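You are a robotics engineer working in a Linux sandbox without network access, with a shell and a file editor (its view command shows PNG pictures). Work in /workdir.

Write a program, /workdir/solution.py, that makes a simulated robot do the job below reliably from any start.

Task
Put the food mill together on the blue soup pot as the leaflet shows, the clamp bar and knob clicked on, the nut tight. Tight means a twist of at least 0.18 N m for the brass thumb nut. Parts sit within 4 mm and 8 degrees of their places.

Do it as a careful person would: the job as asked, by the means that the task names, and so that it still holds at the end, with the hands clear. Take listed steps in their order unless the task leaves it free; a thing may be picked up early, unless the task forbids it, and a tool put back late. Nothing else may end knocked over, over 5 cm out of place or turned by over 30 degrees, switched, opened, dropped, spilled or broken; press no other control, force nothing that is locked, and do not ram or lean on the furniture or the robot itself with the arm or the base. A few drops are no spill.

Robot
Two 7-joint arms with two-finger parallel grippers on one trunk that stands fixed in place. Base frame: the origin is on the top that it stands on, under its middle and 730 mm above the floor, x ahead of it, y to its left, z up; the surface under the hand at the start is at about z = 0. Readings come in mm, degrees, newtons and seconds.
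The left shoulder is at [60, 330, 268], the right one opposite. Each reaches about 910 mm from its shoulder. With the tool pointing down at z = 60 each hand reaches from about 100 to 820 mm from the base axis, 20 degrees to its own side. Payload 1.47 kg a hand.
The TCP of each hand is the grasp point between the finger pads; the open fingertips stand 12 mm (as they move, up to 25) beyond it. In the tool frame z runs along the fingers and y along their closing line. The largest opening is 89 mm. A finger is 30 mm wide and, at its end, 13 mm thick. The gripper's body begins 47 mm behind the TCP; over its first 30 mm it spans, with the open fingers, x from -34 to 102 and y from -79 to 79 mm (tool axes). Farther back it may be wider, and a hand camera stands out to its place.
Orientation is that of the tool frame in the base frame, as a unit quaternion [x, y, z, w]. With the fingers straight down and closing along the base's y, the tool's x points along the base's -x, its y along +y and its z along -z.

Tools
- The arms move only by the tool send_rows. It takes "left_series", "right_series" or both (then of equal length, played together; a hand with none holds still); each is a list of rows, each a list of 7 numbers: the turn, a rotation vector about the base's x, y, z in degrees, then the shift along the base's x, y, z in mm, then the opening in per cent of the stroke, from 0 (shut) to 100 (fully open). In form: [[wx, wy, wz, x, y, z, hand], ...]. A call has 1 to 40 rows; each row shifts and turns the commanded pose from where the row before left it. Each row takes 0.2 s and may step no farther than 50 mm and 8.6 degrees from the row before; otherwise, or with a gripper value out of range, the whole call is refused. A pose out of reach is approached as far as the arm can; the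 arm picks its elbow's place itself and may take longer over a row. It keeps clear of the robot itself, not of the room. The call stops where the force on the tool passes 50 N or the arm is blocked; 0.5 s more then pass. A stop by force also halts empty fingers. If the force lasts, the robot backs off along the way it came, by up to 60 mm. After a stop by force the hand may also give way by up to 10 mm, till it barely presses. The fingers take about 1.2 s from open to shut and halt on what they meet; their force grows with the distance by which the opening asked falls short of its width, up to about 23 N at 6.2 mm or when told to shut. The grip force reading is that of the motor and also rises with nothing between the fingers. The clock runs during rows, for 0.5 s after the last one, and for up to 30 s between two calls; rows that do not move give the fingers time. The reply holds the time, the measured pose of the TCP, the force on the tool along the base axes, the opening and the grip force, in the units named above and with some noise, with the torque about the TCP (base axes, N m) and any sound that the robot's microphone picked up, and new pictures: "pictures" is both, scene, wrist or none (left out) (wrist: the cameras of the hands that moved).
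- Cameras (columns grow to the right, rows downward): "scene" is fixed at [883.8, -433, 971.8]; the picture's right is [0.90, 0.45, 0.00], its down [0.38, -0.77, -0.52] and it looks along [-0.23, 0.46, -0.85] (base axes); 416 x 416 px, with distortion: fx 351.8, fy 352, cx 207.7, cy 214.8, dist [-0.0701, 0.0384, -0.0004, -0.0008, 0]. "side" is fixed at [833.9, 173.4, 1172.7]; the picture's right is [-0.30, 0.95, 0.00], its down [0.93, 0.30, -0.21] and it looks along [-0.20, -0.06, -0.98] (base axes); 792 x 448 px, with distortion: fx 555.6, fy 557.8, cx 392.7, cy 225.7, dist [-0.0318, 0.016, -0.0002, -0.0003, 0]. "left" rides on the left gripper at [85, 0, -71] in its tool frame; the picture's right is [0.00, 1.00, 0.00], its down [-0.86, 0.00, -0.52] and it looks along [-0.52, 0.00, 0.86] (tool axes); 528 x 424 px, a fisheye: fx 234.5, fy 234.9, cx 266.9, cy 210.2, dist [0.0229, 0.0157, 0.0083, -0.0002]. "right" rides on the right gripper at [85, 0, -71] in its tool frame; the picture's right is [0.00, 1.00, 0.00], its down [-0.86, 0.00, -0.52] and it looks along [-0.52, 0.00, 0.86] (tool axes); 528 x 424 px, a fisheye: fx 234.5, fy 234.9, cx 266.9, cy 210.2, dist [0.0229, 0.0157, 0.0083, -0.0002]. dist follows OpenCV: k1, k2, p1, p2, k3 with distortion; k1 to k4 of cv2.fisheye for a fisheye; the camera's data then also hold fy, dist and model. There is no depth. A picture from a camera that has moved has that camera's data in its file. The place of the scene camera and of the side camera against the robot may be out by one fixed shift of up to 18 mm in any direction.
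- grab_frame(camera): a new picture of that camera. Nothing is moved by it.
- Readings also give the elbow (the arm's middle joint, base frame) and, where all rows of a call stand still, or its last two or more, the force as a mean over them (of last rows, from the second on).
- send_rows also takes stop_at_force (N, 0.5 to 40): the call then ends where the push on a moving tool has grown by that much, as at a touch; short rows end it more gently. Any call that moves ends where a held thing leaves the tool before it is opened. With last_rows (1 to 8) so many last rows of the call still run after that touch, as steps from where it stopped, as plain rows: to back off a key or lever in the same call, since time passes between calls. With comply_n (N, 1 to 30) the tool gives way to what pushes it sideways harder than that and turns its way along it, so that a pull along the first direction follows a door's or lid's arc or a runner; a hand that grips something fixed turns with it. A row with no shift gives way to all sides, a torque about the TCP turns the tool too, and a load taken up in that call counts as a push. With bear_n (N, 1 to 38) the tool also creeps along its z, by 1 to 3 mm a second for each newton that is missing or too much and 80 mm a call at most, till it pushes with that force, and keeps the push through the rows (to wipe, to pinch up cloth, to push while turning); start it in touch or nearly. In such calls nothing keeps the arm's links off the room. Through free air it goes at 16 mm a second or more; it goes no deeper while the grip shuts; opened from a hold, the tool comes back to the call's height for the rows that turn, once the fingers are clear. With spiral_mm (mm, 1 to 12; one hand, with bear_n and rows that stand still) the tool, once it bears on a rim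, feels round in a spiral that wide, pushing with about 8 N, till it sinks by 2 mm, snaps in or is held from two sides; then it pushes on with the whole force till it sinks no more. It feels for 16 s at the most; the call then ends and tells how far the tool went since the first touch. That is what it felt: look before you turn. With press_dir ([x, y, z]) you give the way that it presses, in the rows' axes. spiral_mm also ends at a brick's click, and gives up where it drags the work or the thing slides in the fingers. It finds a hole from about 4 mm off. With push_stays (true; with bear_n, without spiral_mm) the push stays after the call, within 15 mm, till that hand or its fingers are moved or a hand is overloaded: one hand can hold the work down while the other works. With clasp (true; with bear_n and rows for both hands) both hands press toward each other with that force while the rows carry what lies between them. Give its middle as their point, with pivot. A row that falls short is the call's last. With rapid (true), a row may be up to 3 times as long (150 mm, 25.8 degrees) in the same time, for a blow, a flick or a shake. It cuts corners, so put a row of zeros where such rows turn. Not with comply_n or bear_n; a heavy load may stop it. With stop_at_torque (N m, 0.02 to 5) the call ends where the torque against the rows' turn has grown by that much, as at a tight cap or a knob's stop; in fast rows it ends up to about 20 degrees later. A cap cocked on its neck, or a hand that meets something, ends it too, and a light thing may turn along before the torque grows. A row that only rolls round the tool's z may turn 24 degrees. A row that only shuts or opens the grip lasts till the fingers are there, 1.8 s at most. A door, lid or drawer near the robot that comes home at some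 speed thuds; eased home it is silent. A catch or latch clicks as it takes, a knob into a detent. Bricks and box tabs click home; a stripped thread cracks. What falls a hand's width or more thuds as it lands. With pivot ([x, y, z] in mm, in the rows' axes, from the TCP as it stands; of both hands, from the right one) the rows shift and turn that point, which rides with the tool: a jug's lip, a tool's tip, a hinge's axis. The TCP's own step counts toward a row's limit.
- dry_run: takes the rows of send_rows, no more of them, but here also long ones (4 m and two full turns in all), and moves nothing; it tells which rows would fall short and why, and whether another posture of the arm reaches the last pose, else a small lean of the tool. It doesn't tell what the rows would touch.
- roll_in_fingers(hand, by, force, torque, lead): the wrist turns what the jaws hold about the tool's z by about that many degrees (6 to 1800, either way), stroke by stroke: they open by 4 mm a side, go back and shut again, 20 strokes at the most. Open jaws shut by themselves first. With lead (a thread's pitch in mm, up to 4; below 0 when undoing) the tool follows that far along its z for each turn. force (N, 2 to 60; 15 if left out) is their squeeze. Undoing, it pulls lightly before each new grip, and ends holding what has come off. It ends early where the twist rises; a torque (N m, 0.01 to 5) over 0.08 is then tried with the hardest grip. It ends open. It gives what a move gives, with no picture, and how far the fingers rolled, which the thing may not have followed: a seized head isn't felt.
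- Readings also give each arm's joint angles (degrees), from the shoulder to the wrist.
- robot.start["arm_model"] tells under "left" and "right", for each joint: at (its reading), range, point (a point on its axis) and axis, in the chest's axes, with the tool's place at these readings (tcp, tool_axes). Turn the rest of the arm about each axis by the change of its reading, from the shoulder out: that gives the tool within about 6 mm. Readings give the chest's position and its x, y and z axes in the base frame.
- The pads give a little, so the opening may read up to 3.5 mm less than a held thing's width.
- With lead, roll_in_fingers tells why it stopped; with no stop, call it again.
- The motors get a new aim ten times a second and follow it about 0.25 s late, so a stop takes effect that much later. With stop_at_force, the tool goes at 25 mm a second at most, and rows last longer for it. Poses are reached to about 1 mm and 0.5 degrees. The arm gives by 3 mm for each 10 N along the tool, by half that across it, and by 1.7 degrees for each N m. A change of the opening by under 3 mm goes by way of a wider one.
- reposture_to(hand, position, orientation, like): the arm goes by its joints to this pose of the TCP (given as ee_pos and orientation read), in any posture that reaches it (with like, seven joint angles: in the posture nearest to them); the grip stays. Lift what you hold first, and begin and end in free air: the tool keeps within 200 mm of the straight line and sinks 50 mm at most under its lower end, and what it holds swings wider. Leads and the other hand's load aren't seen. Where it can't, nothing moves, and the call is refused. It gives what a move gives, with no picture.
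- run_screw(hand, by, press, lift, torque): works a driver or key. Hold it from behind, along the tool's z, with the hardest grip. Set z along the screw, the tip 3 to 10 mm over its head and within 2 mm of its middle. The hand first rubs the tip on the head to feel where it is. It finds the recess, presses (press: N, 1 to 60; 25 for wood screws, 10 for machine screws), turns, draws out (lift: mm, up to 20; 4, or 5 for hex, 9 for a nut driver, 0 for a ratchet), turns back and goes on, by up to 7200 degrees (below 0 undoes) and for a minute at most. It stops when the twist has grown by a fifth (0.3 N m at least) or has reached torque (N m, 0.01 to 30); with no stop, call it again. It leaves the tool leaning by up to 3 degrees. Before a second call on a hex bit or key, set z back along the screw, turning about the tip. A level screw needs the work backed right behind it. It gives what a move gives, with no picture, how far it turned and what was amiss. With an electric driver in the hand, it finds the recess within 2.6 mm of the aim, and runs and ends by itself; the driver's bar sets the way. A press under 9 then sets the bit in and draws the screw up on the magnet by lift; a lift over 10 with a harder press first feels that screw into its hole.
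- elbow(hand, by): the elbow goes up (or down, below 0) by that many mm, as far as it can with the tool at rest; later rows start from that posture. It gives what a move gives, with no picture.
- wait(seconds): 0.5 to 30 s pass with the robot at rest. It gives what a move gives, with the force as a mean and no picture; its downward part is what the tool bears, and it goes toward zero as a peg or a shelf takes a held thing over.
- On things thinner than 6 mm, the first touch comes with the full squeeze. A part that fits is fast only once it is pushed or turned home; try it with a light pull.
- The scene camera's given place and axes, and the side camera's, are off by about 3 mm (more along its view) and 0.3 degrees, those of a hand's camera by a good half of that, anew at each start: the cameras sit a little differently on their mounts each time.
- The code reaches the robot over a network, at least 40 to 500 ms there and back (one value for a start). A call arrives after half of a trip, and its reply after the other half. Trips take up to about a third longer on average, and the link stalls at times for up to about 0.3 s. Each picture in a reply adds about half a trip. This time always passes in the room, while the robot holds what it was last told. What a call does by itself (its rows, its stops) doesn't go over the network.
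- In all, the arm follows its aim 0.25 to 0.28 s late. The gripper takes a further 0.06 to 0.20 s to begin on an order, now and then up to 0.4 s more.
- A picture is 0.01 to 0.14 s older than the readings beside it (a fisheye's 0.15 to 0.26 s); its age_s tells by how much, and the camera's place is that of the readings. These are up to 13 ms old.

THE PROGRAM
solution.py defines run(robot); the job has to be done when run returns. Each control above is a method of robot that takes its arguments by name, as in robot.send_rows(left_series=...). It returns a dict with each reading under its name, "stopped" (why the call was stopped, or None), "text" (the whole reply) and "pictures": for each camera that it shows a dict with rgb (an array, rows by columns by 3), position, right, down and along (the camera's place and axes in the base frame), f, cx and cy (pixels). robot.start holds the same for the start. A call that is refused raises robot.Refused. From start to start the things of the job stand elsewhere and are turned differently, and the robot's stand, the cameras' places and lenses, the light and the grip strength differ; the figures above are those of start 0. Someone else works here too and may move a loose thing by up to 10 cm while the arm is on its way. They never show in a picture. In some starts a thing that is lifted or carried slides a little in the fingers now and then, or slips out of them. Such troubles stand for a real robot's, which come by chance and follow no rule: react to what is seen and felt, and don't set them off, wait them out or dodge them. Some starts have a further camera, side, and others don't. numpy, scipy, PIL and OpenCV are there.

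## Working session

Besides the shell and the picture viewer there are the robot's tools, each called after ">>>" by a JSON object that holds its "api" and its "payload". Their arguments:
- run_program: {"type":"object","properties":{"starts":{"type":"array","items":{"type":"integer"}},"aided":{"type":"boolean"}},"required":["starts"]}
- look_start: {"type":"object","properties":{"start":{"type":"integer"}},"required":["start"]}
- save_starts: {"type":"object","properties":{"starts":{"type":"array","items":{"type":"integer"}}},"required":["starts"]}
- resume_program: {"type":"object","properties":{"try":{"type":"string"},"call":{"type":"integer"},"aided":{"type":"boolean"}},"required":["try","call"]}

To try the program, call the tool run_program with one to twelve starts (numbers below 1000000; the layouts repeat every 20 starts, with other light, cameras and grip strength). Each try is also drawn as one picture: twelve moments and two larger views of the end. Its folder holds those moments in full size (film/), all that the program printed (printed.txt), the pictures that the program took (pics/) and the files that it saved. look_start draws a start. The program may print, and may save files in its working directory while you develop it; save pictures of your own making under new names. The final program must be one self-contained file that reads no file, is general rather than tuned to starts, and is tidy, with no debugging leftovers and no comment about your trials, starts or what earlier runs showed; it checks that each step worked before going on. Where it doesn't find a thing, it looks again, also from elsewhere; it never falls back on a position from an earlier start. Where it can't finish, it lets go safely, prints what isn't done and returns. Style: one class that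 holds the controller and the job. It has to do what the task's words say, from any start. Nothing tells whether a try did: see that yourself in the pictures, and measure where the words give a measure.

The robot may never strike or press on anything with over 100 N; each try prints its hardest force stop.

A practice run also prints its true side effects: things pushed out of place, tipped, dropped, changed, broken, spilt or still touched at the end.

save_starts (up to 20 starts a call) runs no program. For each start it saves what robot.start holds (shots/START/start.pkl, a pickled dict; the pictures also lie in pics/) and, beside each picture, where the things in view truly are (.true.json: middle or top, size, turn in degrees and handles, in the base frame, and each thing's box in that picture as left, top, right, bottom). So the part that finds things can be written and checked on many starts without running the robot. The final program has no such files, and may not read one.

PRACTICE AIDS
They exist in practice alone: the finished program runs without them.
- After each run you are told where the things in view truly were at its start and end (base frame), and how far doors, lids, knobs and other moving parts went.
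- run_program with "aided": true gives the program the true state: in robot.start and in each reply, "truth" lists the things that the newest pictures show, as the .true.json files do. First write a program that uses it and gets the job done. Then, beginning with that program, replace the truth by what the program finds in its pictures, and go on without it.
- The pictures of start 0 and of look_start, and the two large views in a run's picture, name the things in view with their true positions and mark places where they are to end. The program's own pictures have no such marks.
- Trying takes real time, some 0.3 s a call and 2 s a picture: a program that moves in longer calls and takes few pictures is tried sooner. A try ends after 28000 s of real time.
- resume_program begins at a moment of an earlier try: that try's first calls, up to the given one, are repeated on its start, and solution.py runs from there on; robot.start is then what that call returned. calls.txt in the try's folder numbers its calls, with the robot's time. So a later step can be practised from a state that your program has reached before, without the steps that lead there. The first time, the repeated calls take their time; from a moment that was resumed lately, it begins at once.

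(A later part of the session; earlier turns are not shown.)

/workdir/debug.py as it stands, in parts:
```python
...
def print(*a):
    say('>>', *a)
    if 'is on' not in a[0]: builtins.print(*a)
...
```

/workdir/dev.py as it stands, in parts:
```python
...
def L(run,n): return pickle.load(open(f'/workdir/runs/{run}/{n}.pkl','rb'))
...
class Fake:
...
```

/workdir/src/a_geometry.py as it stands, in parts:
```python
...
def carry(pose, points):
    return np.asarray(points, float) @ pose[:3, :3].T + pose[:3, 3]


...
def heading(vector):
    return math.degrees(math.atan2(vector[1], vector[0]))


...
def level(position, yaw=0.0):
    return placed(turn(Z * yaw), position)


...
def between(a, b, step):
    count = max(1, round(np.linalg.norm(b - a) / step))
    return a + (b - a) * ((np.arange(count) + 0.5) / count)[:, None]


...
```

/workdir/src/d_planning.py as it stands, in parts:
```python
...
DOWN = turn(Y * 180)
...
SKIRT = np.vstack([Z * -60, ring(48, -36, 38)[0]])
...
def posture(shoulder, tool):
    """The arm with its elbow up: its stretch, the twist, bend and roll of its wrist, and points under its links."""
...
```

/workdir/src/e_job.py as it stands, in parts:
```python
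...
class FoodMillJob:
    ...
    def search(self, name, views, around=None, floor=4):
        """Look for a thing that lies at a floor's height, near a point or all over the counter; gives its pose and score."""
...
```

```bash
cd /workdir && cp -r src old/src_019 && cat > t27.py <<'E'
from dev import *
from scipy.spatial.distance import cdist
def axes(sh,tool):
    p=posture(sh,tool); ax=p.links.reshape(-1,len(SKIRT),3)[:,0]+Z*60
    return np.vstack([between(sh,p.elbow,40),ax])
for run in sorted(glob.glob('runs/01[789]_start*')):
    run=run[5:]; 
    try: tr=open(f'runs/{run}/trace.txt').read()
    except: continue
    m=re.search(r'#(\d+) HOLD (\w+) .*',tr)
    if not m: continue
    c=int(m[1]); holder=m[2]; turner='left' if holder=='right' else 'right'
    D=L(run,'log'); ls=[l for l in D['looks'] if l['call']>c][:2]
    sh={'left':np.array([60,330,268.]),'right':np.array([60,-330,268.])}
    out=[]
    for l in ls:
        d=cdist(axes(sh[holder],l['tools'][holder]),axes(sh[turner],l['tools'][turner])); i,j=np.unravel_index(d.argmin(),d.shape); out.append((round(d.min()),i,j))
    nut=ls[1]['poses']['nut']; over=carry(nut,Z*28); g=level(over,heading(over-sh[turner])+180)@DOWN
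    d=cdist(axes(sh[holder],ls[1]['tools'][holder]),axes(sh[turner],g)); i,j=np.unravel_index(d.argmin(),d.shape)
    print(run,m[0][:70],out,'grasp',round(d.min()),i,j,d.shape,tr.count('meet the other'))
for n in range(20):
    s=Fake(n).start; print(np.round(s['chest position']),np.abs(np.array(s['chest axes'])-np.eye(3)).max(),end='; ')
E
python3 t27.py
```

```text
017_start0 #359 HOLD right 6.0 gap 8.0 [ 27.  14.   5. 128. 111.  56.  35.] [(288, np.int64(22), np.int64(22)), (288, np.int64(22), np.int64(22))] grasp 263 22 22 (23, 23) 0
017_start3 #328 HOLD left 6.0 gap 7.9 [  6.   4.   9. 142. 104.  62.  34.] [(286, np.int64(22), np.int64(22)), (287, np.int64(22), np.int64(22))] grasp 261 22 22 (23, 23) 0
017_start4 #337 HOLD right 6.0 gap 8.0 [ 55.  39.  10.  90. -63. 106. -42.] [(164, np.int64(12), np.int64(11)), (163, np.int64(13), np.int64(10))] grasp 145 13 11 (23, 23) 0
017_start8 #282 HOLD right 6.0 gap 8.1 [ 36.  12. -18. 132.  98.  70.  38.] [(284, np.int64(22), np.int64(22)), (285, np.int64(22), np.int64(22))] grasp 260 22 22 (23, 23) 0
018_start1 #314 HOLD left 6.0 gap 8.1 [-18.   8.  28. 138. 102.  59.  34.] [(283, np.int64(22), np.int64(22)), (284, np.int64(22), np.int64(22))] grasp 259 22 22 (23, 23) 0
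018_start18 #308 HOLD left 7.8 gap 7.8 [ 1. 36.  9. 96. 83. 66. 50.] [(285, np.int64(22), np.int64(22)), (287, np.int64(22), np.int64(22))] grasp 261 22 22 (23, 23) 0
018_start5 #271 HOLD right 6.0 gap 7.8 [ 24.  20. -20. 121.  76.  90.  37.] [(288, np.int64(22), np.int64(22)), (288, np.int64(22), np.int64(22))] grasp 261 22 22 (23, 23) 0
019_start10 #247 HOLD left 6.4 gap 7.8 [  5.  26.   7. 112.  95.  62.  43.] [(288, np.int64(22), np.int64(22)), (287, np.int64(22), np.int64(22))] grasp 261 22 22 (23, 23) 0
019_start2 #274 HOLD right 6.2 gap 8.0 [ 52.  41.  16.  87. -64. 111. -40.] [(165, np.int64(16), np.int64(22)), (165, np.int64(16), np.int64(22))] grasp 144 12 11 (23, 23) 49
019_start6 #421 HOLD left 10.0 gap 7.9 [ 45.  43.  15.  87. -89.  83. -52.] [(149, np.int64(18), np.int64(11)), (149, np.int64(18), np.int64(11))] grasp 102 18 10 (23, 23) 0
019_start7 #300 HOLD left 6.0 gap 7.9 [  2.  -5. -17. 153.  82.  75.  33.] [(286, np.int64(22), np.int64(22)), (286, np.int64(22), np.int64(22))] grasp 261 22 22 (23, 23) 0
[  0.   0. 268.] 0.0004; [  0.   0. 268.] 0.0; [  0.  -0. 268.] 0.0004; [ -0.  -0. 268.] 0.0004; [  0.   0. 268.] 0.0; [ -0.   0. 268.] 0.0004; [  0.   0. 268.] 0.0004; [  0.  -0. 268.] 0.0; [  0.   0. 268.] 0.0004; [  0.   0. 268.] 0.0004; [ -0.   0. 268.] 0.0004; [ -0.   0. 268.] 0.0004; [ -0.  -0. 268.] 0.0; [  0.  -0. 268.] 0.0004; [  0.   0. 268.] 0.0004; [  0.  -0. 268.] 0.0004; [  0.  -0. 268.] 0.0004; [  0.  -0. 268.] 0.0004; [  0.   0. 268.] 0.0004; [  0.   0. 268.] 0.0004; 
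```

```bash
cd /workdir && cat ed.py && sed -n 135,250p src/a_geometry.py && grep -n "shoulder" src/*.py | wc -l && cat t15.py
```

```text
def sub(f,a,b):
    import glob
    f=glob.glob(f'/workdir/src/{f}_*.py')[0]
    s=open(f).read(); assert s.count(a)==1,(f,a,s.count(a)); open(f,'w').write(s.replace(a,b))
def solid(lathes=(), boxes=(), lines=(), sheet=(), step=1.5):
    """A model: solids of revolution, boxes, further edges as polylines, and points of a thin sheet."""
    segments = [(a, b) for line in lines for a, b in zip(line[:-1], line[1:])]
    for low, high in boxes:
        corners = [np.where(pick, high, low) for pick in itertools.product((0, 1), repeat=3)]
        segments += [(a, b) for a, b in itertools.combinations(corners, 2) if np.sum(a != b) == 1]
    points, tangents = [np.zeros((0, 3))], [np.zeros((0, 3))]
    for a, b in segments:
        a, b = np.array(a, float), np.array(b, float)
        points.append(between(a, b, step))
        tangents.append(np.tile(unit(b - a), (len(points[-1]), 1)))
    model = SimpleNamespace(lathes=list(lathes), boxes=list(boxes), step=step,
                            points=np.vstack(points), tangents=np.vstack(tangents))
    model.skin = np.vstack([surface(model, min(2.5 * step, 4)), *sheet])
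    model.middle = (model.skin.min(axis=0) + model.skin.max(axis=0)) / 2
    model.radius = np.linalg.norm(model.skin - model.middle, axis=1).max()
    return model


def between(a, b, step):
    count = max(1, round(np.linalg.norm(b - a) / step))
    return a + (b - a) * ((np.arange(count) + 0.5) / count)[:, None]


def ring(radius, z, step):
    """Points and tangents of a circle about the z axis."""
    angle = np.linspace(0, 2 * np.pi, max(8, round(2 * np.pi * radius / step)), endpoint=False)
    cos, sin = np.cos(angle), np.sin(angle)
    return np.c_[radius * cos, radius * sin, z + 0 * cos], np.c_[-sin, cos, 0 * cos]


def lathe_edges(body, eye, step):
    """The creases and outlines of a solid of revolution as seen from eye."""
    eye = carry(body.back, eye)
    reach, bearing = math.hypot(eye[0], eye[1]) + 1e-9, math.atan2(eye[1], eye[0])
    points, tangents = [], []
    for i, ((r0, z0), (r1, z1), normal) in enumerate(zip(body.start, body.end, body.normal)):
        if r0 > 0:
            circle, along = ring(r0, z0, step)
            before = body.normal[i - 1]
            if before @ normal > 0.8:
                sight = np.c_[circle[:, :2] @ eye[:2] / r0 - r0, eye[2] - circle[:, 2]]
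                outline = (sight @ before) * (sight @ normal) < 0
                circle, along = circle[outline], along[outline]
            points.append(circle)
            tangents.append(along)
        if normal[0] > 1e-6:
            cos = (r0 + normal[1] / normal[0] * (z0 - eye[2])) / reach
            for angle in (bearing - math.acos(cos), bearing + math.acos(cos)) if abs(cos) < 1 else ():
                out = np.array([math.cos(angle), math.sin(angle), 0.0])
                a, b = out * (r0 + 0.02) + Z * z0, out * (r1 + 0.02) + Z * z1
                points.append(between(a, b, step))
                tangents.append(np.tile(unit(b - a), (len(points[-1]), 1)))
    return carry(body.frame, np.vstack(points)), np.vstack(tangents) @ body.frame[:3, :3].T


def hidden(model, points, eye):
    """Which of the points the model hides from eye (all in the model's frame)."""
    result = np.zeros(len(points), bool)
    length = np.linalg.norm(eye - points, axis=1, keepdims=True)
    with np.errstate(all="ignore"):
        for low, high in model.boxes:
            way = (eye - points) / length
            t0, t1 = (low + 0.02 - points) / way, (high - 0.02 - points) / way
            enter = np.maximum(np.minimum(t0, t1).max(axis=1), 0)
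            result |= np.minimum(np.maximum(t0, t1).min(axis=1), length[:, 0]) > enter + 0.3
        for body in model.lathes:
            p = carry(body.back, points)
            way = (carry(body.back, eye) - p) / length
            (r0, z0), (r1, z1) = body.start.T, body.end.T
            z1 = np.where(z1 == z0, z0 + 1e-3, z1)
            slope = (r1 - r0) / (z1 - z0)
            r, dr = r0 + slope * (p[:, 2:] - z0), slope * way[:, 2:]
            a = (way[:, :2] ** 2).sum(axis=1, keepdims=True) - dr * dr
            b = (p[:, :2] * way[:, :2]).sum(axis=1, keepdims=True) - r * dr
            c = (p[:, :2] ** 2).sum(axis=1, keepdims=True) - r * r
            root = np.sqrt(b * b - a * c)
            for t in ((-b - root) / a, (-b + root) / a):
                share = (p[:, 2:] + t * way[:, 2:] - z0) / (z1 - z0)
                result |= ((t > 0.5) & (t < length) & (share > 0) & (share < 1) & (r0 + r1 > 0)).any(axis=1)
    return result


def visible_edges(model, eye):
    parts = [(model.points, model.tangents)] + [lathe_edges(body, eye, model.step) for body in model.lathes]
    points, tangents = np.vstack([p for p, _ in parts]), np.vstack([t for _, t in parts])
    seen = ~hidden(model, points, eye)
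    return points[seen], tangents[seen]


def distance(model, points):
    """The distance of points from the model's surface, below zero inside a box."""
    result = np.full(len(points), np.inf)
    for low, high in model.boxes:
        out = np.maximum(low - points, points - high)
        result = np.minimum(result, np.linalg.norm(np.maximum(out, 0), axis=1) + np.minimum(out.max(axis=1), 0))
    for body in model.lathes:
        p = carry(body.back, points)
        flat = np.c_[np.hypot(p[:, 0], p[:, 1]), p[:, 2]][:, None] - body.start
        edge = body.end - body.start
        share = np.clip((flat * edge).sum(axis=2) / (edge * edge).sum(axis=1), 0, 1)
        result = np.minimum(result, np.linalg.norm(flat - share[..., None] * edge, axis=2).min(axis=1))
    return result


def surface(model, step):
    """Points spread over the model's surface."""
    points = [model.points[::max(1, round(step / model.step))]]
    for low, high in model.boxes:
        axes = [np.linspace(a, b, 2 + int((b - a) / step)) for a, b in zip(low, high)]
        grid = np.stack(np.meshgrid(*axes), axis=-1).reshape(-1, 3)
        points.append(grid[((grid == low) | (grid == high)).any(axis=1)])
    for body in model.lathes:
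        for a, b in zip(body.start, body.end):
            points += [carry(body.frame, ring(r, z, step)[0]) for r, z in [a, *between(a, b, step)] if r > 0]
    return np.vstack(points)
39
from dev import *
for s in map(int,sys.argv[1:]):
    J=FoodMillJob(Fake(s)); J.counter,J.fixtures,J.poses=pickle.load(open(f'worlds/{s}.pkl','rb')); J.built=['pot']; out=[]; T0=time.time()
    for n in PARTS:
        p=J.poses[n]
        if n=='spring' and tilt_of(p)>45: J.poses[n]=level((*p[:2,3],8.9),heading(p[:3,2]))@turn(Y*90)
        if tilt_of(p)<8 or (s,n)==(4,'nut'):
            z=carry(p,MODELS[n].skin)[:,2].min(); fl=J.heights(*J.poses)[cells(p[None,:3,3])][0]
            J.poses[n]=level((*p[:2,3],fl if fl<10 else 8.5),yaw_of(p))
        for k in range(3):
            t0=time.time(); pl=J.plan(n)
            if not pl: out.append(f'{n} NONE'); break
            pitch=angle_between(pl.grip[:3,2],-Z)
            out.append(f"{n}{'' if pl.final else '(RELAY)'} {pl.hand[0]} {pl.cost:.0f} p{pitch:.0f} w{pl.width}"+(f' y{yaw_of(pl.goal):.0f}' if n=='hopper' else '')+(f' {time.time()-t0:.1f}s' if time.time()-t0>1.5 else '')+(' narrow' if pl.gap-pl.width<10 else ''))
            J.poses[n]=pl.goal if n!='spring' or not pl.final else J.seat(n,0)
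            if pl.final: break
        if not pl: J.poses[n]=J.seat(n,J.yaws(n)[0])
        J.built.append(n)
        if n=='nut':
            t=plan_tightening(J.poses['crank'],J.shoulders,J.heights(),widened(terrain(J.fixtures,math.inf),30)); out.append(f"T {t.cost:.1f} {getattr(t,'turner','-')[0]}")
    print(s,' | '.join(out),round(time.time()-T0),flush=True)
```

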